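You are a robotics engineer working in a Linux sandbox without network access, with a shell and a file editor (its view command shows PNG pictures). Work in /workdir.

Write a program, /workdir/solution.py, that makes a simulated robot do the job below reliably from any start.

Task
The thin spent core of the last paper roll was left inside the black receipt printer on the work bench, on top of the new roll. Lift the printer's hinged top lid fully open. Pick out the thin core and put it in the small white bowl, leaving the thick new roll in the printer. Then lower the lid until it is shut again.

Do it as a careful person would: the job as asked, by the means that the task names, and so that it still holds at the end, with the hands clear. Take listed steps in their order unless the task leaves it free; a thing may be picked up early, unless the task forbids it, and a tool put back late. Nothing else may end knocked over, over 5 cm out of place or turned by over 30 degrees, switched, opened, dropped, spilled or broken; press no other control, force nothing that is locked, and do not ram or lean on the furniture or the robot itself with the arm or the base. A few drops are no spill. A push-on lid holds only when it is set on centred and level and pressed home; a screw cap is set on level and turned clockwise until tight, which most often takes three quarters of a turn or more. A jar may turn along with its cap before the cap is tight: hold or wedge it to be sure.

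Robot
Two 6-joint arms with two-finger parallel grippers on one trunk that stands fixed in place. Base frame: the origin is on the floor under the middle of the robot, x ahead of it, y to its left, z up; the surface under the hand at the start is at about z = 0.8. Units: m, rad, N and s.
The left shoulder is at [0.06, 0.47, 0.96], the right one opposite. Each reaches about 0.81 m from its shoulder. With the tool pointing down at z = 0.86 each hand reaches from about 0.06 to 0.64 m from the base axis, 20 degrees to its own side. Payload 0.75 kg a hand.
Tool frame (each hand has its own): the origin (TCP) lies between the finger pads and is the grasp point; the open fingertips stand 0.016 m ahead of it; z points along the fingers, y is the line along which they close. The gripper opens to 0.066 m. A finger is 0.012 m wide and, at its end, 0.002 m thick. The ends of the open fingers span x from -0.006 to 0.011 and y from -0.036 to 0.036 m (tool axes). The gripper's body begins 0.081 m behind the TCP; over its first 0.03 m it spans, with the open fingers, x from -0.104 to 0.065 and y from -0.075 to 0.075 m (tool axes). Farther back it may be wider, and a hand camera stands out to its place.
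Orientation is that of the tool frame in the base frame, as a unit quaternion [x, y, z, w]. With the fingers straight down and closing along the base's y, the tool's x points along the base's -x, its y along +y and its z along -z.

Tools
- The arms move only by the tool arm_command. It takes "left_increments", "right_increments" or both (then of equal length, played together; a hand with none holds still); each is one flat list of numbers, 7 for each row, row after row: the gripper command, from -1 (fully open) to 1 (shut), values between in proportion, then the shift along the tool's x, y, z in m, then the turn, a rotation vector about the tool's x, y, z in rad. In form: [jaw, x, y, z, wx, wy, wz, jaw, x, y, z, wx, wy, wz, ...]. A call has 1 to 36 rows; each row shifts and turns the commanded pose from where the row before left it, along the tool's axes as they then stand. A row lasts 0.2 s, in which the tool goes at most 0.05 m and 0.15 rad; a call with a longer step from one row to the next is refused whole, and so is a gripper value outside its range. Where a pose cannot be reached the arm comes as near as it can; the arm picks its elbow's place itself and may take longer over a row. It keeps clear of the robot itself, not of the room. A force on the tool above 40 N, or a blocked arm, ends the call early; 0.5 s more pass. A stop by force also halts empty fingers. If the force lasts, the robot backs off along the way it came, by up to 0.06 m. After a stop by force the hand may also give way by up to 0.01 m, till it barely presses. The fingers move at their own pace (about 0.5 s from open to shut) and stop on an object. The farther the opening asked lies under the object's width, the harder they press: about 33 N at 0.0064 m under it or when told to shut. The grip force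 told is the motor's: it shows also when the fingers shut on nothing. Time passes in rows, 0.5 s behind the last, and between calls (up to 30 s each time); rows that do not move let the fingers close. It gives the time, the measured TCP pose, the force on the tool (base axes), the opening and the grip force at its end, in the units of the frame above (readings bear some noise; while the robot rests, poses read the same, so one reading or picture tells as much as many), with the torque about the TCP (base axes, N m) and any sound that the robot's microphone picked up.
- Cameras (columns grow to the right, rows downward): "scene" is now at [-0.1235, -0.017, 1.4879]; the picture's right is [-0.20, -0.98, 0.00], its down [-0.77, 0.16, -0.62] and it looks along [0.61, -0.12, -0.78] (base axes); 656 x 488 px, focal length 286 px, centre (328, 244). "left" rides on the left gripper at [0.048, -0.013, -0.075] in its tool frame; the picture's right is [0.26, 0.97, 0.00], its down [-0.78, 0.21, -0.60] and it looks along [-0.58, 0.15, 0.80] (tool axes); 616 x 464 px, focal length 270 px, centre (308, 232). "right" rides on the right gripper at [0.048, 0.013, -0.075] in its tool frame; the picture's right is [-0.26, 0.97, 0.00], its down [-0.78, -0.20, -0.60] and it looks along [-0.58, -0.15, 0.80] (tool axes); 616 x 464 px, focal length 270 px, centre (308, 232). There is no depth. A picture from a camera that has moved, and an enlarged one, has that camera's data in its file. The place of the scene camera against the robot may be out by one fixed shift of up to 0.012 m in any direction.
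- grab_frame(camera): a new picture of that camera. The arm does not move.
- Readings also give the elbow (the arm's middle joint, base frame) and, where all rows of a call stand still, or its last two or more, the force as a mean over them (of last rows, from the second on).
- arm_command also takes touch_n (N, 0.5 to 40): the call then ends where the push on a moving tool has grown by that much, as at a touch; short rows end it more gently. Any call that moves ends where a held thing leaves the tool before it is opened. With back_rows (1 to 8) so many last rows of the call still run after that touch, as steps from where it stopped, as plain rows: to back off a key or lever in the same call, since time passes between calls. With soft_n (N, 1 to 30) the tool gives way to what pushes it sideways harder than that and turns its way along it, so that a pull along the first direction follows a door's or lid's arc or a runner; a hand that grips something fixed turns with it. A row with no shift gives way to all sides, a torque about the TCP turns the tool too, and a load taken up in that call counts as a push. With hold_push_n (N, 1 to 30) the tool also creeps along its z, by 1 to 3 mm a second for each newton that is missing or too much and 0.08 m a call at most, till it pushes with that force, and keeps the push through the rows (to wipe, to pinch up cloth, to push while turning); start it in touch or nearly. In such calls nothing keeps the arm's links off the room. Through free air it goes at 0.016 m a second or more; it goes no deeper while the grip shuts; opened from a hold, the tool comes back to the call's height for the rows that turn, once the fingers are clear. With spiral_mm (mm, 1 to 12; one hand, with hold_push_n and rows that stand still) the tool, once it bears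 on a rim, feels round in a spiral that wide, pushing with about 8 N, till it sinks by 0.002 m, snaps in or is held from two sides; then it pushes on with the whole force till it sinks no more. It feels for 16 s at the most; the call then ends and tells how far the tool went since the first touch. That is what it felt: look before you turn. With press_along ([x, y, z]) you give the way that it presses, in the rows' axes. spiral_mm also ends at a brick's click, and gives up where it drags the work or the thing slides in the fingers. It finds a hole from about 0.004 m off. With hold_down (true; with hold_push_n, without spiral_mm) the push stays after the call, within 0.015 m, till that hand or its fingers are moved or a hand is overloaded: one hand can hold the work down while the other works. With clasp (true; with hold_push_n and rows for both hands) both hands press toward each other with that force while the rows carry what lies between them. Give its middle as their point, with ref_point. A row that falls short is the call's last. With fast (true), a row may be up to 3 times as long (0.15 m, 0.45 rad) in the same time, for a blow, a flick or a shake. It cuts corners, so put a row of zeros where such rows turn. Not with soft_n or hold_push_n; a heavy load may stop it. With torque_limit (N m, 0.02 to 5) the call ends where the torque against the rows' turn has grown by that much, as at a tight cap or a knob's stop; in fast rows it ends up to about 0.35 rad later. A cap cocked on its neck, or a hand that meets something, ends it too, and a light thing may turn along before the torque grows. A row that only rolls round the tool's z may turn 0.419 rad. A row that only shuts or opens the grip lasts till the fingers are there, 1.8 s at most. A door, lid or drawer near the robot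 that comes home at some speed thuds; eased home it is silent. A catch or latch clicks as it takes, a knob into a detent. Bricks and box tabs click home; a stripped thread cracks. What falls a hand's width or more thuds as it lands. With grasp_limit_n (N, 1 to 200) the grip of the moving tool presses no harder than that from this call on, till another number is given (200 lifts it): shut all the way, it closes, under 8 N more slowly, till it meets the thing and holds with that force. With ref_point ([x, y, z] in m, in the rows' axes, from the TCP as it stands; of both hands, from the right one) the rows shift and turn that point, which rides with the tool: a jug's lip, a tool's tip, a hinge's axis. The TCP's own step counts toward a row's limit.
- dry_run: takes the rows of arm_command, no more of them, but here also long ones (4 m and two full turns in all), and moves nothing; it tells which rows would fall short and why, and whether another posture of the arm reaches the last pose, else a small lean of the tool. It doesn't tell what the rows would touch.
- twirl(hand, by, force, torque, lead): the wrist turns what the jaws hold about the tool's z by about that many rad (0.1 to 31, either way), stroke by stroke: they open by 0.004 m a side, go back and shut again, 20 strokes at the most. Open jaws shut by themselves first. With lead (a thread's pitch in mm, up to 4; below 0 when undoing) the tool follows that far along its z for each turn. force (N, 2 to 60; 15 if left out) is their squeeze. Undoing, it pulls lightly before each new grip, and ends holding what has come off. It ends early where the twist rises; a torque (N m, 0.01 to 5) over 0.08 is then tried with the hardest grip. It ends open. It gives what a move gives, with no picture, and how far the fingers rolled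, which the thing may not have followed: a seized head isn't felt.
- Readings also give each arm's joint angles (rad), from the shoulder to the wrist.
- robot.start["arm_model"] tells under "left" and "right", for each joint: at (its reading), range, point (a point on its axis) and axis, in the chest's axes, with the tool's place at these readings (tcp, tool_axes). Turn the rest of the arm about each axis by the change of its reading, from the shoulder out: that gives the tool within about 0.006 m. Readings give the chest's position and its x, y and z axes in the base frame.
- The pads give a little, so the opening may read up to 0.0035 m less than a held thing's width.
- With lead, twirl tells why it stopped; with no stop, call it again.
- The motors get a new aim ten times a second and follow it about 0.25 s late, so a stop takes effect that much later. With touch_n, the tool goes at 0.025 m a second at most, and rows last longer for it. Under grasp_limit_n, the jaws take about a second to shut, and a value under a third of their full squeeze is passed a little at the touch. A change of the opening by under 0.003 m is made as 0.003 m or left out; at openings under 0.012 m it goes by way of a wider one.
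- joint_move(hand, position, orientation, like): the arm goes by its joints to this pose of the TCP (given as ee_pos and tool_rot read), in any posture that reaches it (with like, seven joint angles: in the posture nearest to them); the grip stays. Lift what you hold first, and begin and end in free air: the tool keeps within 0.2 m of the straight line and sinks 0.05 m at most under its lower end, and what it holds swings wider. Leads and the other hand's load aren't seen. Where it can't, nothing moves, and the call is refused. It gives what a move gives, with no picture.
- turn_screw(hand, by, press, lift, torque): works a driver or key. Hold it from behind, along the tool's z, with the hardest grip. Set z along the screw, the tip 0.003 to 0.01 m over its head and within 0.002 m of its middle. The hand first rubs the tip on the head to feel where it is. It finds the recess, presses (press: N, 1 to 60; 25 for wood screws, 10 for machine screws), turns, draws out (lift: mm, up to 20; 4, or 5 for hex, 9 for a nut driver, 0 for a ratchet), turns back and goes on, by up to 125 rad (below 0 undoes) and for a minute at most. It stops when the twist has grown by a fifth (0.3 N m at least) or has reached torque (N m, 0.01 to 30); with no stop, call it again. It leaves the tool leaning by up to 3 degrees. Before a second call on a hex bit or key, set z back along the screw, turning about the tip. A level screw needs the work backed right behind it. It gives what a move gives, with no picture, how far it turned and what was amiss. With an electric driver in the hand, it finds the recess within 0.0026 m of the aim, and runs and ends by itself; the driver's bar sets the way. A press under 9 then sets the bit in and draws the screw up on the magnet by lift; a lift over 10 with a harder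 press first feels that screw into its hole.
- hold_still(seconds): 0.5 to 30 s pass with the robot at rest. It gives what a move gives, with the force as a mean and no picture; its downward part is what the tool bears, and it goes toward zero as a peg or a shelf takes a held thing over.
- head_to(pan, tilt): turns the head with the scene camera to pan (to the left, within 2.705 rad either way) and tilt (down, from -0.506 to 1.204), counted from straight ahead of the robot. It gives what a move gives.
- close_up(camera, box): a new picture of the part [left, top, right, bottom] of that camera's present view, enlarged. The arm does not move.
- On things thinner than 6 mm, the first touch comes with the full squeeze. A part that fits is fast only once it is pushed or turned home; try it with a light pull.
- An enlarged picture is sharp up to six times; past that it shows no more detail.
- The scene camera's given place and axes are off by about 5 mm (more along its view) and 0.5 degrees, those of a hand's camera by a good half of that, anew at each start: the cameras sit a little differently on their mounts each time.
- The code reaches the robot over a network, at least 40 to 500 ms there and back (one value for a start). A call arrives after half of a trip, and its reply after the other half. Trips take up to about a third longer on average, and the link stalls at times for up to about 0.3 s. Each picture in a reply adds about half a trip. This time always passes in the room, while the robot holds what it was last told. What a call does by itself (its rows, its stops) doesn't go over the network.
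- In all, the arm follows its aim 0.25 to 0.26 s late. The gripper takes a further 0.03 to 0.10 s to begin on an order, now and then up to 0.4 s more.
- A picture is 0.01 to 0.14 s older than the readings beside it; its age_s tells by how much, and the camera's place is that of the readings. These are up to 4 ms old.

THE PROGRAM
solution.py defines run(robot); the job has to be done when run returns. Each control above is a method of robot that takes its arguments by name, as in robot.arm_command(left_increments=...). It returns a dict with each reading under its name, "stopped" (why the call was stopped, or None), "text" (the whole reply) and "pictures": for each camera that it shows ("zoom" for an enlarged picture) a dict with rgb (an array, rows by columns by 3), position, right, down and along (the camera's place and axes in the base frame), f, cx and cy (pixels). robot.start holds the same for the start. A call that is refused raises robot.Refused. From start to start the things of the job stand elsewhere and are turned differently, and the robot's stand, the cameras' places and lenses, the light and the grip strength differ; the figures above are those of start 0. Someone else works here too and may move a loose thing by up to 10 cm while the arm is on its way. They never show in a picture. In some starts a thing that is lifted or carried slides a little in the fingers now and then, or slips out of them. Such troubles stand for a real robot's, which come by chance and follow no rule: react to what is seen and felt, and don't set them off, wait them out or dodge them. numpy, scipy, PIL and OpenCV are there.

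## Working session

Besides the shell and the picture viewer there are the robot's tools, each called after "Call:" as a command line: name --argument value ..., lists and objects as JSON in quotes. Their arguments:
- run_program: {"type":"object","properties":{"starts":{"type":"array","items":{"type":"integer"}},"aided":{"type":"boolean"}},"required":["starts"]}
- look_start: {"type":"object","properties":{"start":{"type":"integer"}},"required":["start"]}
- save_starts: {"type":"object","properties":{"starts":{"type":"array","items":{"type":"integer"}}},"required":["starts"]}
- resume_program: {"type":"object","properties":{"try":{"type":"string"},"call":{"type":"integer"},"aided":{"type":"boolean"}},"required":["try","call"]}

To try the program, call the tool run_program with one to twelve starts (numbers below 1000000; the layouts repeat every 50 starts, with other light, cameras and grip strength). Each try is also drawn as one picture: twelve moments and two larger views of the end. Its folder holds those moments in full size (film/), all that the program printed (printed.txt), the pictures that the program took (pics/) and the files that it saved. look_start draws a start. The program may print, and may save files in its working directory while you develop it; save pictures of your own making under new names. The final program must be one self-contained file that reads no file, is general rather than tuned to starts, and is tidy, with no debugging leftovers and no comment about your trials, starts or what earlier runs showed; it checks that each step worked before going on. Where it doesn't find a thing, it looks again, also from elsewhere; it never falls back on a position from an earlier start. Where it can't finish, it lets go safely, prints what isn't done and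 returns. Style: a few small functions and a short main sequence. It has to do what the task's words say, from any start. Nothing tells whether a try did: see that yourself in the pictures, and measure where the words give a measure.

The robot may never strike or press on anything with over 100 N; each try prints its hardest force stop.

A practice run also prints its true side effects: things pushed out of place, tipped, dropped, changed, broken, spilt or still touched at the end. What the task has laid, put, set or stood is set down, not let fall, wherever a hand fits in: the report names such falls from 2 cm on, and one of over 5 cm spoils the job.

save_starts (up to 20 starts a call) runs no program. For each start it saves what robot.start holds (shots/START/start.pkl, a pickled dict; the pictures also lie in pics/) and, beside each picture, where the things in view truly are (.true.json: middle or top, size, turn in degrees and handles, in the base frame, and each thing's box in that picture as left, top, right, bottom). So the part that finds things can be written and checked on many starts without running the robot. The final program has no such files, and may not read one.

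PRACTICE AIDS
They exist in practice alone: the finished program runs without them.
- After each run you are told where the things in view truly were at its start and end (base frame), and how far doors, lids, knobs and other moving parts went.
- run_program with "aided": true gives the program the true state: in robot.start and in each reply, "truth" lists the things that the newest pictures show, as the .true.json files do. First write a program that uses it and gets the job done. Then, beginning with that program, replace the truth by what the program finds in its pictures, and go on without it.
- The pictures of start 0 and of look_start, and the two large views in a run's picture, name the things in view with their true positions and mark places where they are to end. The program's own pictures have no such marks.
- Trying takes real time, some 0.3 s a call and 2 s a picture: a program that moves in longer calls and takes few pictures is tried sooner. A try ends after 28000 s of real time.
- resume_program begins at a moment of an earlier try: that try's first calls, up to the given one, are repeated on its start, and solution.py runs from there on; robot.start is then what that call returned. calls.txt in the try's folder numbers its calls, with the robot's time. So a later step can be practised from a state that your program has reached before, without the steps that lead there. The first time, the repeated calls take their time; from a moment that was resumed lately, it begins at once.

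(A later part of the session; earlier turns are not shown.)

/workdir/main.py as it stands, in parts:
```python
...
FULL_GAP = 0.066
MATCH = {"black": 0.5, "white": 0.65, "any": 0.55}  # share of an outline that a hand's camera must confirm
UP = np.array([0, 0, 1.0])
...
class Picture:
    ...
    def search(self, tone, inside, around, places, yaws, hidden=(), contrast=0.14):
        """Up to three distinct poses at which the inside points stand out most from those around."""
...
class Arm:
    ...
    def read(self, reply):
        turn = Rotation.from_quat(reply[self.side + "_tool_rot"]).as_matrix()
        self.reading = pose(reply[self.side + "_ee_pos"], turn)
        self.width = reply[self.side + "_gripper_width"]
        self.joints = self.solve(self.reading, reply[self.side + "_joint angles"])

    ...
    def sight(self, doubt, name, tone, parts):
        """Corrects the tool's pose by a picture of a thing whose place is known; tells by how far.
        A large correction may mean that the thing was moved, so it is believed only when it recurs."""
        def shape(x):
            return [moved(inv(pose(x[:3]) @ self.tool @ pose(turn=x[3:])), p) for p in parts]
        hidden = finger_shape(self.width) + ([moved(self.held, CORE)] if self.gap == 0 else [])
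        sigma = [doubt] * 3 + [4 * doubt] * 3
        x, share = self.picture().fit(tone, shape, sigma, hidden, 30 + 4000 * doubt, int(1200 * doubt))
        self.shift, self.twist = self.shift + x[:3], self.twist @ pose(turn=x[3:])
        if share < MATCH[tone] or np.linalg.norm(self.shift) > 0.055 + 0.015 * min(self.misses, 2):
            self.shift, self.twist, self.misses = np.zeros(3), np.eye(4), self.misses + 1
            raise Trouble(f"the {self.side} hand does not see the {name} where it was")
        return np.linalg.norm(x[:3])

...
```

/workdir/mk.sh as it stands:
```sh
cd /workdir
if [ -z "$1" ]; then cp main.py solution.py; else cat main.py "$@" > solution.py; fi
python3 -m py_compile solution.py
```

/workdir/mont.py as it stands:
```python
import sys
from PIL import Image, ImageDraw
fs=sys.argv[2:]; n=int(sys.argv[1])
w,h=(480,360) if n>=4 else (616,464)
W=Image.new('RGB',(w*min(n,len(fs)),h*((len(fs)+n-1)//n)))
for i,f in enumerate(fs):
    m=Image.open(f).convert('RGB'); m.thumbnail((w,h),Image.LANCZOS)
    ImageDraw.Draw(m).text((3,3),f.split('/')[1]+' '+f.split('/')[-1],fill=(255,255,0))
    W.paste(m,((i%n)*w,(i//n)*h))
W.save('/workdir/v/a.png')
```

Call:
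run_program --starts '[309,409,412,419,402,405,416,421,426,438,441,448]' --aided true

```text
start 309: the program ran to its end; ended at 170 s after 116 calls; force stops 0; side effects: none; picture: runs/046_start309/film.png
truly, at the start (base frame, m): receipt printer paper lid middle [0.474, 0.15, 0.912], turned to -0.0 degrees (shut 0.0, open 95.0); spent roll core middle [0.4, 0.15, 0.94], turned -90.0 degrees; small bowl middle [0.476, -0.15, 0.821], turned 175.0 degrees; receipt printer middle [0.45, 0.15, 0.861], turned -90.0 degrees; leather strap middle [0.515, -0.55, 0.802], turned -92.0 degrees; receipt printer cord middle [0.59, 0.126, 0.836]; corded bracelet middle [0.55, -0.34, 0.808], turned -90.0 degrees
truly, at the end (base frame, m): receipt printer paper lid middle [0.474, 0.152, 0.912], turned to -0.0 degrees (shut 0.0, open 95.0); spent roll core middle [0.477, -0.149, 0.828], turned -92.0 degrees; small bowl middle [0.476, -0.15, 0.821], turned 175.0 degrees; ribbon bracelet middle [0.525, 0.39, 0.811], turned -90.0 degrees; sponge middle [0.55, 0.55, 0.816]; leather strap middle [0.515, -0.55, 0.802], turned -92.0 degrees; corded bracelet middle [0.55, -0.34, 0.808], turned -90.0 degrees; leather strap middle [0.57, -0.53, 0.802], turned -90.0 degrees; receipt printer middle [0.45, 0.151, 0.861], turned -89.0 degrees; box lid middle [0.642, 0.36, 0.832], turned -86.0 degrees; gift box middle [0.642, 0.36, 0.816], turned -86.0 degrees; stained card middle [0.662, 0.54, 0.801], turned -88.0 degrees; press lever middle [0.749, -0.364, 1.098], turned to -0.0 degrees (shut 0.0, open 63.0)
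truly, parts that move: receipt printer paper lid turns from 0 (shut) to 95 (open) degrees: -0 at the start, -0 to 95 on the way, -0 at the end; burnishing wheel turns from 0 (shut) to 360 (open) degrees: -0 at the start, -0 to -0 on the way, -0 at the end; burnisher switch turns from 0 (shut) to 60 (open) degrees: 0 at the start, 0 to 0 on the way, 0 at the end; tool drawer slides from 0 (shut) to 320 (open) mm: 0 at the start, 0 to 0 on the way, 0 at the end; press ram slides from 0 (shut) to 30 (open) mm: 0 at the start, 0 to 0 on the way, 0 at the end; brown fob key ring turns from -120 (shut) to 120 (open) degrees: -0.1 at the start, -0.1 to -0.1 on the way, -0.1 at the end; teal fob rivet slides from 0 (shut) to 3 (open) mm: 0 at the start, 0 to 0 on the way, 0 at the end; teal fob key ring turns from -120 (shut) to 120 (open) degrees: -0.1 at the start, -0.1 to -0.1 on the way, -0.1 at the end
Done: the core is in the bowl and the lid is shut.

start 409: the program ran to its end; ended at 259 s after 160 calls; force stops 0; side effects: none; picture: runs/046_start409/film.png
truly, at the start (base frame, m): receipt printer paper lid middle [0.474, 0.15, 0.912], turned to -0.0 degrees (shut 0.0, open 95.0); spent roll core middle [0.4, 0.15, 0.94], turned -90.0 degrees; small bowl middle [0.476, -0.15, 0.821], turned 175.0 degrees; receipt printer middle [0.45, 0.15, 0.861], turned -90.0 degrees; leather strap middle [0.515, -0.55, 0.802], turned -92.0 degrees; corded bracelet middle [0.55, -0.34, 0.808], turned -90.0 degrees
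truly, at the end (base frame, m): receipt printer paper lid middle [0.474, 0.151, 0.912], turned to -0.0 degrees (shut 0.0, open 95.0); spent roll core middle [0.478, -0.15, 0.828], turned 90.0 degrees; small bowl middle [0.476, -0.15, 0.821], turned 175.0 degrees; ribbon bracelet middle [0.525, 0.39, 0.811], turned -90.0 degrees; sponge middle [0.55, 0.55, 0.816]; leather strap middle [0.515, -0.55, 0.802], turned -92.0 degrees; corded bracelet middle [0.55, -0.34, 0.808], turned -90.0 degrees; receipt printer middle [0.45, 0.151, 0.861], turned -89.0 degrees; leather strap middle [0.57, -0.53, 0.802], turned -90.0 degrees; box lid middle [0.642, 0.36, 0.832], turned -86.0 degrees
truly, parts that move: receipt printer paper lid turns from 0 (shut) to 95 (open) degrees: -0 at the start, -0 to 95 on the way, -0 at the end; teal fob key ring turns from -120 (shut) to 120 (open) degrees: -0.1 at the start, -0.1 to -0.1 on the way, -0.1 at the end; brown fob key ring turns from -120 (shut) to 120 (open) degrees: -0.1 at the start, -0.1 to -0.1 on the way, -0.1 at the end; teal fob rivet slides from 0 (shut) to 3 (open) mm: 0 at the start, 0 to 0 on the way, 0 at the end; burnishing wheel turns from 0 (shut) to 360 (open) degrees: -0 at the start, -0 to -0 on the way, -0 at the end; burnisher switch turns from 0 (shut) to 60 (open) degrees: 0 at the start, 0 to 0 on the way, 0 at the end; tool drawer slides from 0 (shut) to 320 (open) mm: 0 at the start, 0 to 0 on the way, 0 at the end; press ram slides from 0 (shut) to 30 (open) mm: 0 at the start, 0 to 0 on the way, 0 at the end
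Done: the core is in the bowl and the lid is shut.

start 412: the program ran to its end; ended at 211 s after 151 calls; force stops 0; side effects: none; picture: runs/046_start412/film.png
truly, at the start (base frame, m): receipt printer paper lid middle [0.474, 0.2, 0.912], turned to -0.0 degrees (shut 0.0, open 95.0); spent roll core middle [0.4, 0.2, 0.94], turned -90.0 degrees; small bowl middle [0.293, -0.05, 0.821], turned 105.0 degrees; receipt printer middle [0.45, 0.2, 0.861], turned -90.0 degrees; leather strap middle [0.515, -0.5, 0.802], turned -92.0 degrees; ribbon bracelet middle [0.525, 0.44, 0.811], turned -90.0 degrees; leather strap middle [0.57, -0.48, 0.802], turned -90.0 degrees
truly, at the end (base frame, m): receipt printer paper lid middle [0.475, 0.201, 0.912], turned to -0.0 degrees (shut 0.0, open 95.0); spent roll core middle [0.292, -0.048, 0.828], turned 92.0 degrees; small bowl middle [0.293, -0.05, 0.821], turned 105.0 degrees; receipt printer middle [0.452, 0.202, 0.861], turned -91.0 degrees; ribbon bracelet middle [0.525, 0.44, 0.811], turned -90.0 degrees; leather strap middle [0.515, -0.5, 0.802], turned -92.0 degrees; leather strap middle [0.57, -0.48, 0.802], turned -90.0 degrees; corded bracelet middle [0.55, -0.29, 0.808], turned -90.0 degrees; sponge middle [0.55, 0.6, 0.816]
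truly, parts that move: receipt printer paper lid turns from 0 (shut) to 95 (open) degrees: -0 at the start, -0 to 95 on the way, -0 at the end; brown fob key ring turns from -120 (shut) to 120 (open) degrees: -0.1 at the start, -0.1 to -0.1 on the way, -0.1 at the end; teal fob key ring turns from -120 (shut) to 120 (open) degrees: -0.1 at the start, -0.1 to -0.1 on the way, -0.1 at the end; teal fob rivet slides from 0 (shut) to 3 (open) mm: 0 at the start, 0 to 0 on the way, 0 at the end; brown fob rivet slides from 0 (shut) to 3 (open) mm: 0 at the start, 0 to 0 on the way, 0 at the end; burnishing wheel turns from 0 (shut) to 360 (open) degrees: -0 at the start, -0 to -0 on the way, -0 at the end
Done: the core is in the bowl and the lid is shut.

start 419: the program ran to its end; ended at 277 s after 154 calls; force stops 0; side effects: none; picture: runs/046_start419/film.png
truly, at the start (base frame, m): receipt printer paper lid middle [0.474, 0.2, 0.912], turned to -0.0 degrees (shut 0.0, open 95.0); spent roll core middle [0.4, 0.2, 0.94], turned -90.0 degrees; small bowl middle [0.375, 0.019, 0.821], turned 1.0 degrees; receipt printer middle [0.45, 0.2, 0.861], turned -90.0 degrees; leather strap middle [0.515, -0.5, 0.802], turned -92.0 degrees; leather strap middle [0.57, -0.48, 0.802], turned -90.0 degrees
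truly, at the end (base frame, m): receipt printer paper lid middle [0.474, 0.2, 0.912], turned to -0.0 degrees (shut 0.0, open 95.0); spent roll core middle [0.375, 0.02, 0.828], turned 90.0 degrees; small bowl middle [0.375, 0.019, 0.821], turned 1.0 degrees; receipt printer middle [0.45, 0.2, 0.861], turned -90.0 degrees; ribbon bracelet middle [0.525, 0.44, 0.811], turned -90.0 degrees; leather strap middle [0.515, -0.5, 0.802], turned -92.0 degrees; leather strap middle [0.57, -0.48, 0.802], turned -90.0 degrees; sponge middle [0.55, 0.6, 0.816]; corded bracelet middle [0.55, -0.29, 0.808], turned -90.0 degrees; box lid middle [0.642, 0.41, 0.832], turned -86.0 degrees; gift box middle [0.642, 0.41, 0.816], turned -86.0 degrees
truly, parts that move: receipt printer paper lid turns from 0 (shut) to 95 (open) degrees: -0 at the start, -0 to 95 on the way, -0 at the end; brown fob key ring turns from -120 (shut) to 120 (open) degrees: -0.1 at the start, -0.1 to -0.1 on the way, -0.1 at the end; teal fob key ring turns from -120 (shut) to 120 (open) degrees: -0.1 at the start, -0.1 to -0.1 on the way, -0.1 at the end; press ram slides from 0 (shut) to 30 (open) mm: 0 at the start, 0 to 0 on the way, 0 at the end; brown fob rivet slides from 0 (shut) to 3 (open) mm: 0 at the start, 0 to 0 on the way, 0 at the end
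Done: the core is in the bowl and the lid is shut.

start 402: the program ran to its end; ended at 259 s after 163 calls; force stops 0; side effects: none; picture: runs/046_start402/film.png
truly, at the start (base frame, m): receipt printer paper lid middle [0.524, 0.2, 0.912], turned to -0.0 degrees (shut 0.0, open 95.0); spent roll core middle [0.45, 0.2, 0.94], turned -90.0 degrees; small bowl middle [0.408, -0.119, 0.821], turned -19.0 degrees; receipt printer middle [0.5, 0.2, 0.861], turned -90.0 degrees; leather strap middle [0.565, -0.5, 0.802], turned -92.0 degrees
truly, at the end (base frame, m): receipt printer paper lid middle [0.524, 0.199, 0.912], turned to -0.0 degrees (shut 0.0, open 95.0); spent roll core middle [0.408, -0.119, 0.828], turned 87.0 degrees; small bowl middle [0.408, -0.119, 0.821], turned -19.0 degrees; receipt printer middle [0.501, 0.199, 0.861], turned -89.0 degrees; ribbon bracelet middle [0.575, 0.44, 0.811], turned -90.0 degrees; leather strap middle [0.565, -0.5, 0.802], turned -92.0 degrees
truly, parts that move: receipt printer paper lid turns from 0 (shut) to 95 (open) degrees: -0 at the start, -0 to 94.3 on the way, -0 at the end; tag drawer slides from 0 (shut) to 320 (open) mm: 0 at the start, 0 to 0 on the way, 0 at the end; brown fob key ring turns from -120 (shut) to 120 (open) degrees: -0.1 at the start, -0.1 to -0.1 on the way, -0.1 at the end; strap drawer slides from 0 (shut) to 320 (open) mm: 0 at the start, 0 to 0 on the way, 0 at the end; teal fob key ring turns from -120 (shut) to 120 (open) degrees: -0.1 at the start, -0.1 to -0.1 on the way, -0.1 at the end; teal fob rivet slides from 0 (shut) to 3 (open) mm: 0 at the start, 0 to 0 on the way, 0 at the end; brown fob rivet slides from 0 (shut) to 3 (open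) mm: 0 at the start, 0 to 0 on the way, 0 at the end; tool drawer slides from 0 (shut) to 320 (open) mm: 0 at the start, 0 to 0 on the way, 0 at the end
Done: the core is in the bowl and the lid is shut.

start 405: the program ran to its end; ended at 246 s after 171 calls; force stops 0; side effects: none; picture: runs/046_start405/film.png
truly, at the start (base frame, m): receipt printer paper lid middle [0.474, 0.2, 0.912], turned to -0.0 degrees (shut 0.0, open 95.0); spent roll core middle [0.4, 0.2, 0.94], turned -90.0 degrees; small bowl middle [0.296, -0.091, 0.821], turned 4.0 degrees; receipt printer middle [0.45, 0.2, 0.861], turned -90.0 degrees; leather strap middle [0.515, -0.5, 0.802], turned -92.0 degrees; ribbon bracelet middle [0.525, 0.44, 0.811], turned -90.0 degrees; leather strap middle [0.57, -0.48, 0.802], turned -90.0 degrees
truly, at the end (base frame, m): receipt printer paper lid middle [0.476, 0.197, 0.912], turned to -0.0 degrees (shut 0.0, open 95.0); spent roll core middle [0.297, -0.089, 0.828], turned -89.0 degrees; small bowl middle [0.296, -0.09, 0.821], turned 5.0 degrees; ribbon bracelet middle [0.525, 0.44, 0.811], turned -90.0 degrees; receipt printer middle [0.453, 0.197, 0.861], turned -89.0 degrees; leather strap middle [0.515, -0.5, 0.802], turned -92.0 degrees; sponge middle [0.55, 0.6, 0.816]; leather strap middle [0.57, -0.48, 0.802], turned -90.0 degrees; corded bracelet middle [0.55, -0.29, 0.808], turned -90.0 degrees; box lid middle [0.642, 0.41, 0.832], turned -86.0 degrees; gift box middle [0.642, 0.41, 0.816], turned -86.0 degrees
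truly, parts that move: receipt printer paper lid turns from 0 (shut) to 95 (open) degrees: -0 at the start, -0 to 95 on the way, -0 at the end; brown fob key ring turns from -120 (shut) to 120 (open) degrees: -0.1 at the start, -0.1 to -0.1 on the way, -0.1 at the end; teal fob key ring turns from -120 (shut) to 120 (open) degrees: -0.1 at the start, -0.1 to -0.1 on the way, -0.1 at the end; teal fob rivet slides from 0 (shut) to 3 (open) mm: 0 at the start, 0 to 0 on the way, 0 at the end; brown fob rivet slides from 0 (shut) to 3 (open) mm: 0 at the start, 0 to 0 on the way, 0 at the end; burnishing wheel turns from 0 (shut) to 360 (open) degrees: -0 at the start, -0 to -0 on the way, -0 at the end; tool drawer slides from 0 (shut) to 320 (open) mm: 0 at the start, 0 to 0 on the way, 0 at the end; press ram slides from 0 (shut) to 30 (open) mm: 0 at the start, 0 to 0 on the way, 0 at the end
Trying again: the right hand does not see the core where it was
Done: the core is in the bowl and the lid is shut.

start 416: the program ran to its end; ended at 172 s after 119 calls; force stops 0; side effects: none; picture: runs/046_start416/film.png
truly, at the start (base frame, m): receipt printer paper lid middle [0.474, 0.1, 0.912], turned to -0.0 degrees (shut 0.0, open 95.0); spent roll core middle [0.4, 0.1, 0.94], turned -90.0 degrees; small bowl middle [0.301, -0.192, 0.821], turned -103.0 degrees; receipt printer middle [0.45, 0.1, 0.861], turned -90.0 degrees; care card middle [0.535, -0.072, 0.801], turned -90.0 degrees
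truly, at the end (base frame, m): receipt printer paper lid middle [0.475, 0.101, 0.912], turned to -0.0 degrees (shut 0.0, open 95.0); spent roll core middle [0.299, -0.191, 0.828], turned -89.0 degrees; small bowl middle [0.301, -0.192, 0.821], turned -103.0 degrees; ribbon bracelet middle [0.525, 0.34, 0.811], turned -90.0 degrees; sponge middle [0.55, 0.5, 0.816]; corded bracelet middle [0.55, -0.39, 0.808], turned -90.0 degrees; leather strap middle [0.515, -0.6, 0.802], turned -92.0 degrees; leather strap middle [0.57, -0.58, 0.802], turned -90.0 degrees; receipt printer middle [0.451, 0.102, 0.861], turned -91.0 degrees
truly, parts that move: receipt printer paper lid turns from 0 (shut) to 95 (open) degrees: -0 at the start, -0 to 95 on the way, -0 at the end; press lever turns from 0 (shut) to 63 (open) degrees: -0 at the start, -0 to -0 on the way, -0 at the end; tool drawer slides from 0 (shut) to 320 (open) mm: 0 at the start, 0 to 0 on the way, 0 at the end; burnishing wheel turns from 0 (shut) to 360 (open) degrees: -0 at the start, -0 to -0 on the way, -0 at the end; burnisher switch turns from 0 (shut) to 60 (open) degrees: 0 at the start, 0 to 0 on the way, 0 at the end; press ram slides from 0 (shut) to 30 (open) mm: 0 at the start, 0 to 0 on the way, 0 at the end; brown fob rivet slides from 0 (shut) to 3 (open) mm: 0 at the start, 0 to 0 on the way, 0 at the end; brown fob key ring turns from -120 (shut) to 120 (open) degrees: -0.1 at the start, -0.1 to -0.1 on the way, -0.1 at the end
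Done: the core is in the bowl and the lid is shut.

start 421: the program ran to its end; ended at 213 s after 156 calls; force stops 0; side effects: none; picture: runs/046_start421/film.png
truly, at the start (base frame, m): receipt printer paper lid middle [0.474, 0.15, 0.912], turned to -0.0 degrees (shut 0.0, open 95.0); spent roll core middle [0.4, 0.15, 0.94], turned -90.0 degrees; small bowl middle [0.41, -0.212, 0.821], turned 43.0 degrees; receipt printer middle [0.45, 0.15, 0.861], turned -90.0 degrees; leather strap middle [0.515, -0.55, 0.802], turned -92.0 degrees; corded bracelet middle [0.55, -0.34, 0.808], turned -90.0 degrees
truly, at the end (base frame, m): receipt printer paper lid middle [0.473, 0.152, 0.912], turned to -0.0 degrees (shut 0.0, open 95.0); spent roll core middle [0.41, -0.21, 0.828], turned 89.0 degrees; small bowl middle [0.41, -0.212, 0.821], turned 42.0 degrees; ribbon bracelet middle [0.525, 0.39, 0.811], turned -90.0 degrees; leather strap middle [0.515, -0.55, 0.802], turned -92.0 degrees; receipt printer middle [0.45, 0.152, 0.861], turned -91.0 degrees; corded bracelet middle [0.55, -0.34, 0.808], turned -90.0 degrees; sponge middle [0.55, 0.55, 0.816]; leather strap middle [0.57, -0.53, 0.802], turned -90.0 degrees
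truly, parts that move: receipt printer paper lid turns from 0 (shut) to 95 (open) degrees: -0 at the start, -0 to 95 on the way, -0 at the end; brown fob key ring turns from -120 (shut) to 120 (open) degrees: -0.1 at the start, -0.1 to -0.1 on the way, -0.1 at the end; teal fob key ring turns from -120 (shut) to 120 (open) degrees: -0.1 at the start, -0.1 to -0.1 on the way, -0.1 at the end; tool drawer slides from 0 (shut) to 320 (open) mm: 0 at the start, 0 to 0 on the way, 0 at the end; burnisher switch turns from 0 (shut) to 60 (open) degrees: 0 at the start, 0 to 0 on the way, 0 at the end; burnishing wheel turns from 0 (shut) to 360 (open) degrees: -0 at the start, -0 to -0 on the way, -0 at the end; brown fob rivet slides from 0 (shut) to 3 (open) mm: 0 at the start, 0 to 0 on the way, 0 at the end; teal fob rivet slides from 0 (shut) to 3 (open) mm: 0 at the start, 0 to 0 on the way, 0 at the end
Done: the core is in the bowl and the lid is shut.

start 426: the program ran to its end; ended at 162 s after 114 calls; force stops 0; side effects: none; picture: runs/046_start426/film.png
truly, at the start (base frame, m): receipt printer paper lid middle [0.474, 0.15, 0.912], turned to -0.0 degrees (shut 0.0, open 95.0); spent roll core middle [0.4, 0.15, 0.94], turned -90.0 degrees; small bowl middle [0.425, -0.197, 0.821], turned 126.0 degrees; receipt printer middle [0.45, 0.15, 0.861], turned -90.0 degrees; care card middle [0.535, -0.022, 0.801], turned -90.0 degrees; receipt printer cord middle [0.59, 0.126, 0.836]
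truly, at the end (base frame, m): receipt printer paper lid middle [0.474, 0.151, 0.912], turned to -0.0 degrees (shut 0.0, open 95.0); spent roll core middle [0.428, -0.197, 0.828], turned -88.0 degrees; small bowl middle [0.425, -0.197, 0.821], turned 126.0 degrees; ribbon bracelet middle [0.525, 0.39, 0.811], turned -90.0 degrees; leather strap middle [0.515, -0.55, 0.802], turned -92.0 degrees; receipt printer middle [0.45, 0.151, 0.861], turned -91.0 degrees; sponge middle [0.55, 0.55, 0.816]; corded bracelet middle [0.55, -0.34, 0.808], turned -90.0 degrees; leather strap middle [0.57, -0.53, 0.802], turned -90.0 degrees
truly, parts that move: receipt printer paper lid turns from 0 (shut) to 95 (open) degrees: -0 at the start, -0 to 95 on the way, -0 at the end; brown fob key ring turns from -120 (shut) to 120 (open) degrees: -0.1 at the start, -0.1 to -0.1 on the way, -0.1 at the end; burnisher switch turns from 0 (shut) to 60 (open) degrees: 0 at the start, 0 to 0 on the way, 0 at the end; burnishing wheel turns from 0 (shut) to 360 (open) degrees: -0 at the start, -0 to -0 on the way, -0 at the end; brown fob rivet slides from 0 (shut) to 3 (open) mm: 0 at the start, 0 to 0 on the way, 0 at the end; teal fob rivet slides from 0 (shut) to 3 (open) mm: 0 at the start, 0 to 0 on the way, 0 at the end; teal fob key ring turns from -120 (shut) to 120 (open) degrees: -0.1 at the start, -0.1 to -0.1 on the way, -0.1 at the end; press ram slides from 0 (shut) to 30 (open) mm: 0 at the start, 0 to 0 on the way, 0 at the end
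Done: the core is in the bowl and the lid is shut.

start 438: the program ran to its end; ended at 158 s after 115 calls; force stops 0; side effects: none; picture: runs/046_start438/film.png
truly, at the start (base frame, m): receipt printer paper lid middle [0.474, 0.1, 0.912], turned to -0.0 degrees (shut 0.0, open 95.0); spent roll core middle [0.4, 0.1, 0.94], turned -90.0 degrees; small bowl middle [0.264, -0.161, 0.821], turned -93.0 degrees; receipt printer middle [0.45, 0.1, 0.861], turned -90.0 degrees; care card middle [0.535, -0.072, 0.801], turned -90.0 degrees
truly, at the end (base frame, m): receipt printer paper lid middle [0.475, 0.101, 0.912], turned to -0.0 degrees (shut 0.0, open 95.0); spent roll core middle [0.263, -0.158, 0.828], turned -90.0 degrees; small bowl middle [0.263, -0.159, 0.821], turned -94.0 degrees; ribbon bracelet middle [0.525, 0.34, 0.811], turned -90.0 degrees; sponge middle [0.55, 0.5, 0.816]; corded bracelet middle [0.55, -0.39, 0.808], turned -90.0 degrees; leather strap middle [0.515, -0.6, 0.802], turned -92.0 degrees; leather strap middle [0.57, -0.58, 0.802], turned -90.0 degrees; receipt printer middle [0.451, 0.101, 0.861], turned -91.0 degrees
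truly, parts that move: receipt printer paper lid turns from 0 (shut) to 95 (open) degrees: -0 at the start, -0 to 95 on the way, -0 at the end; burnishing wheel turns from 0 (shut) to 360 (open) degrees: -0 at the start, -0 to -0 on the way, -0 at the end; press ram slides from 0 (shut) to 30 (open) mm: 0 at the start, 0 to 0 on the way, 0 at the end; tool drawer slides from 0 (shut) to 320 (open) mm: 0 at the start, 0 to 0 on the way, 0 at the end; brown fob rivet slides from 0 (shut) to 3 (open) mm: 0 at the start, 0 to 0 on the way, 0 at the end; brown fob key ring turns from -120 (shut) to 120 (open) degrees: -0.1 at the start, -0.1 to -0.1 on the way, -0.1 at the end; teal fob rivet slides from 0 (shut) to 3 (open) mm: 0 at the start, 0 to 0 on the way, 0 at the end; teal fob key ring turns from -120 (shut) to 120 (open) degrees: -0.1 at the start, -0.1 to -0.1 on the way, -0.1 at the end
Done: the core is in the bowl and the lid is shut.

start 441: the program ran to its end; ended at 170 s after 114 calls; force stops 0; side effects: none; picture: runs/046_start441/film.png
truly, at the start (base frame, m): receipt printer paper lid middle [0.524, 0.1, 0.912], turned to -0.0 degrees (shut 0.0, open 95.0); spent roll core middle [0.45, 0.1, 0.94], turned -90.0 degrees; small bowl middle [0.313, -0.102, 0.821], turned 131.0 degrees; receipt printer middle [0.5, 0.1, 0.861], turned -90.0 degrees
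truly, at the end (base frame, m): receipt printer paper lid middle [0.524, 0.1, 0.912], turned to -0.0 degrees (shut 0.0, open 95.0); spent roll core middle [0.311, -0.103, 0.828], turned -90.0 degrees; small bowl middle [0.313, -0.102, 0.821], turned 131.0 degrees; ribbon bracelet middle [0.575, 0.34, 0.811], turned -90.0 degrees; sponge middle [0.6, 0.5, 0.816]; corded bracelet middle [0.6, -0.39, 0.808], turned -90.0 degrees; leather strap middle [0.565, -0.6, 0.802], turned -92.0 degrees
truly, parts that move: receipt printer paper lid turns from 0 (shut) to 95 (open) degrees: -0 at the start, -0 to 95 on the way, -0 at the end; tag drawer slides from 0 (shut) to 320 (open) mm: 0 at the start, 0 to 0 on the way, 0 at the end; strap drawer slides from 0 (shut) to 320 (open) mm: 0 at the start, 0 to 0 on the way, 0 at the end; press ram slides from 0 (shut) to 30 (open) mm: 0 at the start, 0 to 0 on the way, 0 at the end; burnishing wheel turns from 0 (shut) to 360 (open) degrees: -0 at the start, -0 to -0 on the way, -0 at the end; brown fob rivet slides from 0 (shut) to 3 (open) mm: 0 at the start, 0 to 0 on the way, 0 at the end; brown fob key ring turns from -120 (shut) to 120 (open) degrees: -0.1 at the start, -0.1 to -0.1 on the way, -0.1 at the end; teal fob rivet slides from 0 (shut) to 3 (open) mm: 0 at the start, 0 to 0 on the way, 0 at the end
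Done: the core is in the bowl and the lid is shut.

start 448: the program ran to its end; ended at 195 s after 118 calls; force stops 0; side effects: none; picture: runs/046_start448/film.png
truly, at the start (base frame, m): receipt printer paper lid middle [0.524, 0.1, 0.912], turned to -0.0 degrees (shut 0.0, open 95.0); spent roll core middle [0.45, 0.1, 0.94], turned -90.0 degrees; small bowl middle [0.423, -0.091, 0.821], turned 4.0 degrees; receipt printer middle [0.5, 0.1, 0.861], turned -90.0 degrees
truly, at the end (base frame, m): receipt printer paper lid middle [0.527, 0.098, 0.912], turned to -0.0 degrees (shut 0.0, open 95.0); spent roll core middle [0.423, -0.091, 0.828], turned -92.0 degrees; small bowl middle [0.423, -0.091, 0.821], turned 4.0 degrees; ribbon bracelet middle [0.575, 0.34, 0.811], turned -90.0 degrees; sponge middle [0.6, 0.5, 0.816]; corded bracelet middle [0.6, -0.39, 0.808], turned -90.0 degrees; leather strap middle [0.565, -0.6, 0.802], turned -92.0 degrees
truly, parts that move: receipt printer paper lid turns from 0 (shut) to 95 (open) degrees: -0 at the start, -0 to 95 on the way, -0 at the end; strap drawer slides from 0 (shut) to 320 (open) mm: 0 at the start, 0 to 0 on the way, 0 at the end; tag drawer slides from 0 (shut) to 320 (open) mm: 0 at the start, 0 to 0 on the way, 0 at the end; press ram slides from 0 (shut) to 30 (open) mm: 0 at the start, 0 to 0 on the way, 0 at the end; brown fob rivet slides from 0 (shut) to 3 (open) mm: 0 at the start, 0 to 0 on the way, 0 at the end; brown fob key ring turns from -120 (shut) to 120 (open) degrees: -0.1 at the start, -0.1 to -0.1 on the way, -0.1 at the end; teal fob rivet slides from 0 (shut) to 3 (open) mm: 0 at the start, 0 to 0 on the way, 0 at the end; teal fob key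 ring turns from -120 (shut) to 120 (open) degrees: -0.1 at the start, -0.1 to -0.1 on the way, -0.1 at the end
Done: the core is in the bowl and the lid is shut.
```

```bash
cd /workdir; cp main.py main_v10.py; python3 t_marg.py 46; cat > lids.sh <<'E'
# per try: lid angle left open, angle at release when shutting, min pinch width in swings
for d in runs/$1*; do python3 - $d <<'P'
import sys,re
d=sys.argv[1]; lid=0; out=[]; sw=False
for l in open(d+'/dev.txt'):
    m=re.search(r'TRUE\s+paper lid (\S+)',l)
    if m: lid=float(m[1])
    if 'swing_lid' in l: sw=True; w=float(re.search(r' w (\S+)',l)[1]); last=lid; f=re.search(r'F (\[.*?\])',l)[1]; out.append(f'{lid:.0f}'+('!' if w<.04 else ''))
    if sw and 'moved in grip' in l: out.append(f'F{f}->{lid:.1f} |'); sw=False
print(d[5:],' '.join(out))
P
done
E
bash lids.sh 046; grep -B12 -A3 TROUB runs/046_start405/dev.txt | cut -c1-170
```

```text
find_fingers 67 median 0.82 0.58:046/402#26 0.59:046/412#20 0.63:046/421#49 0.66:046/426#35 0.68:046/405#1 0.77:046/448#34 0.78:046/309#1
find_printer 67 median 0.79 0.74:046/402 0.77:046/409 0.77:046/412 0.77:046/448 0.79:046/405 0.79:046/416 0.79:046/419
find_bowl 49 median 0.94 0.86:046/419 0.9:046/426 0.9:046/441 0.91:046/448 0.92:046/309 0.92:046/405 0.92:046/409
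find_core 19 median 0.95 0.9:046/309 0.91:046/419 0.92:046/448 0.93:046/409 0.94:046/402 0.94:046/426 0.95:046/405
sight any 67 median 0.95 0.03:046/405#29 0.86:046/419#36 0.89:046/412#32 0.9:046/309#10 0.9:046/402#11 0.9:046/421#10 0.9:046/426#10
find_held 42 median 0.90 0.78:046/412#35 0.8:046/448#12 0.81:046/416#24 0.81:046/426#11 0.82:046/409#37 0.84:046/309#26 0.84:046/402#41
sight black 62 median 0.80 0.58:046/421#22 0.59:046/448#32 0.6:046/309#33 0.61:046/402#52 0.62:046/409#48 0.62:046/426#16 0.65:046/412#19
sight white 26 median 0.92 0.78:046/309#27 0.78:046/419#42 0.84:046/426#26 0.9:046/402#42 0.9:046/409#40 0.9:046/421#40 0.9:046/438#24
find_core none 6 median -0.11 -0.43:046/402 -0.33:046/421 -0.22:046/419 0:046/405 0:046/409 0:046/412
[(51, '046/309', 'lblack'), (35, '046/402', 'lblack'), (34, '046/409', 'lblack'), (26, '046/421', 'lblack'), (25, '046/409', 'lany'), (24, '046/402', 'rwhite'), (22, '046/409', 'rwhite'), (22, '046/402', 'rany'), (22, '046/402', 'lany'), (21, '046/309', 'rwhite'), (20, '046/438', 'rany'), (20, '046/412', 'lblack'), (20, '046/409', 'rany'), (20, '046/309', 'rany'), (19, '046/419', 'lblack'), (18, '046/448', 'rany')]
046_start309 20 46 71 95 95 F[ 16. -15.   3.]->95.0 | 74 49 24 2 F[-2. 10. 19.]->-0.0 |
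046_start402 17 44 69 94 92 F[ 17. -14.   8.]->92.4 | 72 49 28 3 F[-7.  4.  8.]->-0.0 |
046_start405 19 47 72 95 95 F[ 8. -8.  7.]->93.3 | 74 51 28 3 F[-7.  0. 14.]->-0.0 |
046_start409 19 46 71 95 95 F[ 9. -8.  1.]->95.0 | 74 48 22 2 F[-3. 11. 20.]->-0.0 |
046_start412 20 46 71 95 94 F[ 17. -11.   5.]->93.9 | 73 50 26 3 F[-5. -1. 12.]->-0.0 |
046_start416 18 45 70 95 95 F[ 17. -15.   6.]->94.6 | 73 48 23 1 F[ 0. -4.  9.]->-0.0 |
046_start419 21 47 72 95 95 F[ 16. -10.   4.]->94.2 | 74 50 26 3 F[-8.  6. 15.]->-0.0 |
046_start421 21 47 72 95 93 F[ 18. -16.   6.]->93.2 | 73 48 25 4 F[ 2. -3.  9.]->-0.0 |
046_start426 21 46 72 95 95 F[ 13. -13.   0.]->94.7 | 74 49 24 2 F[1. 0. 7.]->-0.0 |
046_start438 18 46 72 95 95 F[ 10. -11.   3.]->95.0 | 74 50 25 3 F[-7.  1. 17.]->-0.0 |
046_start441 19 46 71 95 95 F[-1.  0. -1.]->94.3 | 73 48 22 -0 F[ 3.  0. 11.]->-0.0 |
046_start448 18 45 70 95 94 F[ 22. -20.  11.]->94.0 | 74 51 28 3 F[-8.  1. 10.]->-0.0 |
   find_printer (array([0.453, 0.203, 0.8  ]), np.float64(-0.2)) 92.9
  FIT 27 find_white<find_core white share 0.96 x [ -0.5  -0.2   2.7 -18.4]
   find_core (array([0.3105, 0.0378, 0.8137]), np.float64(-1.1)) 
r take_core    t113 to [0.24  0.039 0.97 ] err [-3.5 -2.4 -6.1] rot [-0.7 -0.2  0.1] w 0.0461 F [ -3. -23.  -3.] q [ 0.6   1.13 -0.62  1.39]
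r close_in     t114 to [0.24  0.039 0.891] err [-1.2 -3.8 -9.7] rot [-1.5 -0.  -0. ] w 0.0461 F [-0.  4.  6.] q [ 0.69  1.26 -0.65  1.23]
r close_in     t116 to [0.24  0.039 0.891] err [1.6 7.1 2.1] rot [ 0.8 -0.4  0.4] w 0.0461 F [ 2. 11. -2.] q [ 0.69  1.22 -0.66  1.22]
r close_in     t117 to [0.24  0.039 0.891] err [ 1.5 -2.3 -4.9] rot [-1.1 -0.  -0.4] w 0.0461 F [ 2. 19. -5.] q [ 0.69  1.24 -0.65  1.24]
r close_in     t118 to [0.24  0.039 0.891] err [ 0.9 -1.4 -1.7] rot [-0.2 -0.  -0.1] w 0.0461 F [ 2. 19. -4.] q [ 0.67  1.25 -0.65  1.22]
  FIT 28 sight<close_in any share 0.97 x [  0.2   7.8   7.8 -36.7 -72.4 -33.6]
      TRUE  roll core ([0.368, -0.022, 0.811], -1.0, 0)
r close_in     t121 to [0.283 0.038 0.863] err [ 0.2 -2.9 -2.3] rot [-0.3 -0.1 -0. ] w 0.0461 F [ -5. -18.   2.] q [ 0.74  1.24 -0.59  1.16]
  FIT 29 sight<close_in any share 0.03 x [-1.2 -0.5 -1.4  0.9  0.7  0.4]
TROUBLE the right hand does not see the core where it was
   grip [(0.0658, 0.2), (0.0659, 0.0)]
   moved in grip [0.2 0.4 0.1]
r park         t126 to [0.283 0.028 1.03 ] err [-1.   3.4  1.9] rot [0.7 0.3 0.7] w 0.0659 F [ -5. -21.  -6.] q [ 0.63  0.82 -0.53  1.59]
```

```bash
cd /workdir && python3 mont.py 2 runs/046_start421/fit22.jpg runs/046_start448/fit32.jpg runs/046_start402/fit52.jpg runs/046_start402/fit26.jpg; for s in 421 448 402 309; do grep -E "FIT.*sight.* black" runs/046_start$s/dev.txt | cut -c1-100; done
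```

```text
  FIT 20 sight<close_in black share 0.82 x [  4.5  18.4  -7.3 -49.5  62.2 -76.9]
  FIT 21 sight<close_in black share 0.81 x [  1.4   1.1  -0.3  -0.5   2.1 -11.5]
  FIT 22 sight<close_in black share 0.58 x [ 3.   0.8  0.8 -2.1 -9.8 -1.1]
  FIT 46 sight<close_in black share 0.82 x [ 11.4  21.3  -4.9 -12.2  59.4 -99.7]
  FIT 47 sight<close_in black share 0.61 x [ 1.6  0.   3.  -7.1 28.2 -2. ]
  FIT 48 sight<close_in black share 0.75 x [ 2.5 -0.8 -1.8 17.2 -2.9 -1.7]
  FIT 16 sight<close_in black share 0.73 x [ -4.6  -2.2  -0.5 -47.4  15.7  12.3]
  FIT 17 sight<close_in black share 0.61 x [ 3.2  0.7 -0.5  5.2 -1.5  0.9]
  FIT 32 sight<close_in black share 0.59 x [ -5.1  -0.6   0.7 -32.5  31.3  10.7]
  FIT 33 sight<close_in black share 0.75 x [-1.2 -1.  -2.2 10.2 -2.4  3.2]
  FIT 23 sight<close_in black share 0.85 x [ 10.2  26.6   4.3 -56.9 -13.1 -42.9]
  FIT 24 sight<close_in black share 0.89 x [ 1.4  0.8 -0.6  0.2  3.7 -2.6]
  FIT 25 sight<close_in black share 0.70 x [ 1.   0.5  0.2  6.6 -4.3  5.1]
  FIT 51 sight<close_in black share 0.83 x [ 14.5  31.    3.8 -50.    7.8 -33.9]
  FIT 52 sight<close_in black share 0.61 x [ 1.6 -0.3  2.2 -0.2  8.1 -8.3]
  FIT 53 sight<close_in black share 0.79 x [-1.9  0.4 -4.2  3.5  8.7  2.9]
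  FIT 16 sight<close_in black share 0.85 x [-32.1 -35.5  16.9 100.9 -60.7  46. ]
  FIT 17 sight<close_in black share 0.82 x [  1.7  -0.8  -3.8  -4.7 -11.7  23.3]
  FIT 18 sight<close_in black share 0.69 x [ 0.3 -2.7 -3.  -1.  16.2 25.9]
  FIT 33 sight<close_in black share 0.60 x [-24.4 -36.2  22.   75.3 -45.   80. ]
  FIT 34 sight<close_in black share 0.62 x [-0.1 -0.2 -3.7 -2.4 -6.5 11.7]
  FIT 35 sight<close_in black share 0.83 x [ 2.9  4.3 -0.3 -5.7 -1.  16.1]
```

View /workdir/v/a.png

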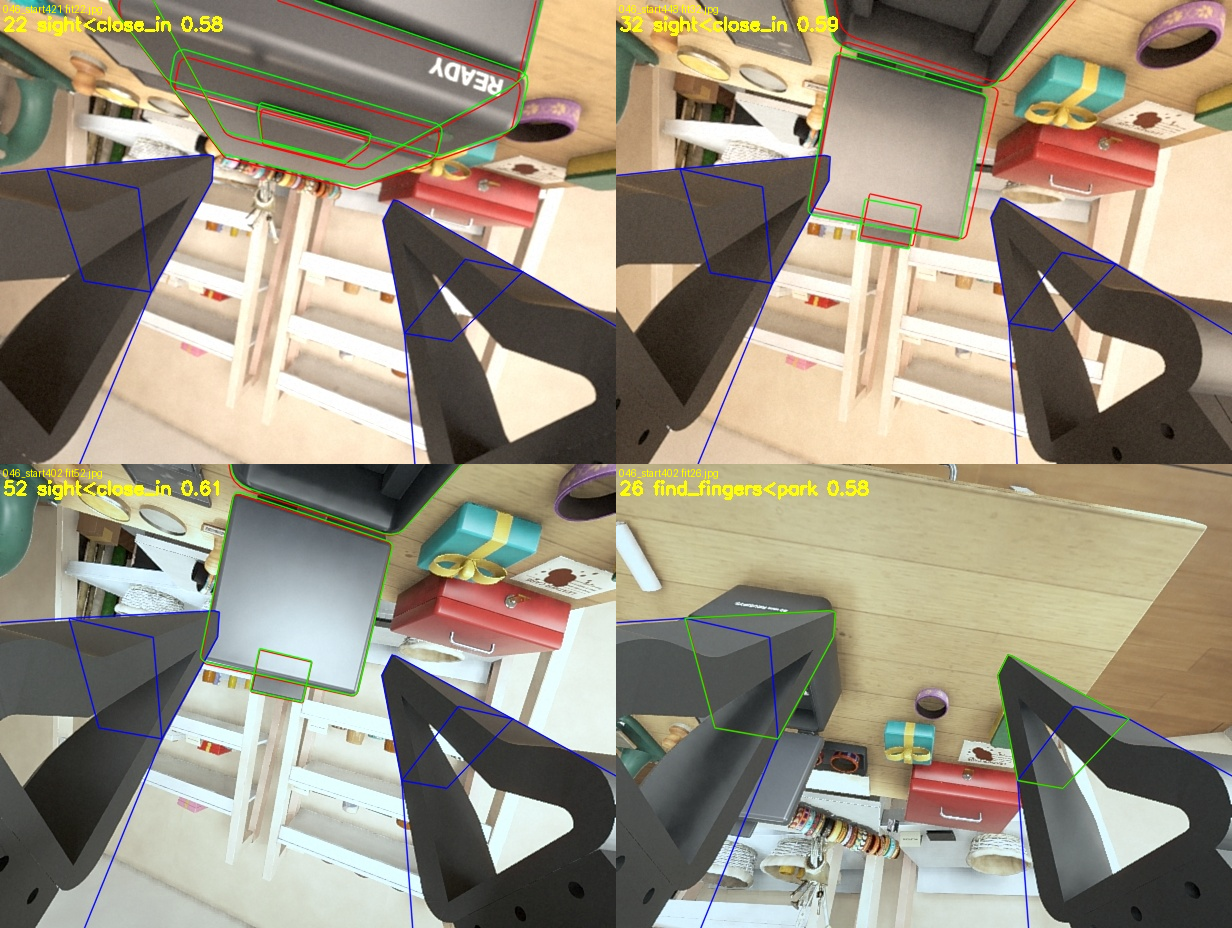

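```bash
cd /workdir && python3 - <<'E'
s=open('main.py').read()
def rep(a,b):
    global s
    assert s.count(a)==1,a
    s=s.replace(a,b)
rep('"any": 0.55}','"any": 0.63}')
rep('''        A large correction may mean that the thing was moved, so it is believed only when it recurs."""
''','''        A weak match or a large correction may mean that the thing was moved, so it counts only if it recurs."""
''')
rep('''        if share < MATCH[tone] or np.linalg.norm(self.shift) > 0.055 + 0.015 * min(self.misses, 2):
''','''        slack = min(self.misses, 2)
        if share < MATCH[tone] - 0.04 * slack or np.linalg.norm(self.shift) > 0.055 + 0.015 * slack:
''')
open('main.py','w').write(s)
E
awk 'length>120' main.py; bash mk.sh; cp main.py main_v11.py; md5sum solution.py; sed -n '/def sight/,/def travel/p' main.py
```

```text
8e1eb8146fa17567ae5fb5842f8e22c0  solution.py
    def sight(self, doubt, name, tone, parts):
        """Corrects the tool's pose by a picture of a thing whose place is known; tells by how far.
        A weak match or a large correction may mean that the thing was moved, so it counts only if it recurs."""
        def shape(x):
            return [moved(inv(pose(x[:3]) @ self.tool @ pose(turn=x[3:])), p) for p in parts]
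        hidden = finger_shape(self.width) + ([moved(self.held, CORE)] if self.gap == 0 else [])
        sigma = [doubt] * 3 + [4 * doubt] * 3
        x, share = self.picture().fit(tone, shape, sigma, hidden, 30 + 4000 * doubt, int(1200 * doubt))
        self.shift, self.twist = self.shift + x[:3], self.twist @ pose(turn=x[3:])
        slack = min(self.misses, 2)
        if share < MATCH[tone] - 0.04 * slack or np.linalg.norm(self.shift) > 0.055 + 0.015 * slack:
            self.shift, self.twist, self.misses = np.zeros(3), np.eye(4), self.misses + 1
            raise Trouble(f"the {self.side} hand does not see the {name} where it was")
        return np.linalg.norm(x[:3])

    def close_in(self, T, doubt, *thing):
        """Goes to T and corrects by sight, until a picture changes less than the doubt (m).
        After a miss it looks from another height."""
        for _ in range(3):
            self.go(pose(self.misses % 3 * doubt * UP) @ T, step=2 * doubt, within=min(doubt, 0.005))
            if self.sight(doubt, *thing) < doubt:
                return

    def travel(self, T, height=0.9):
```

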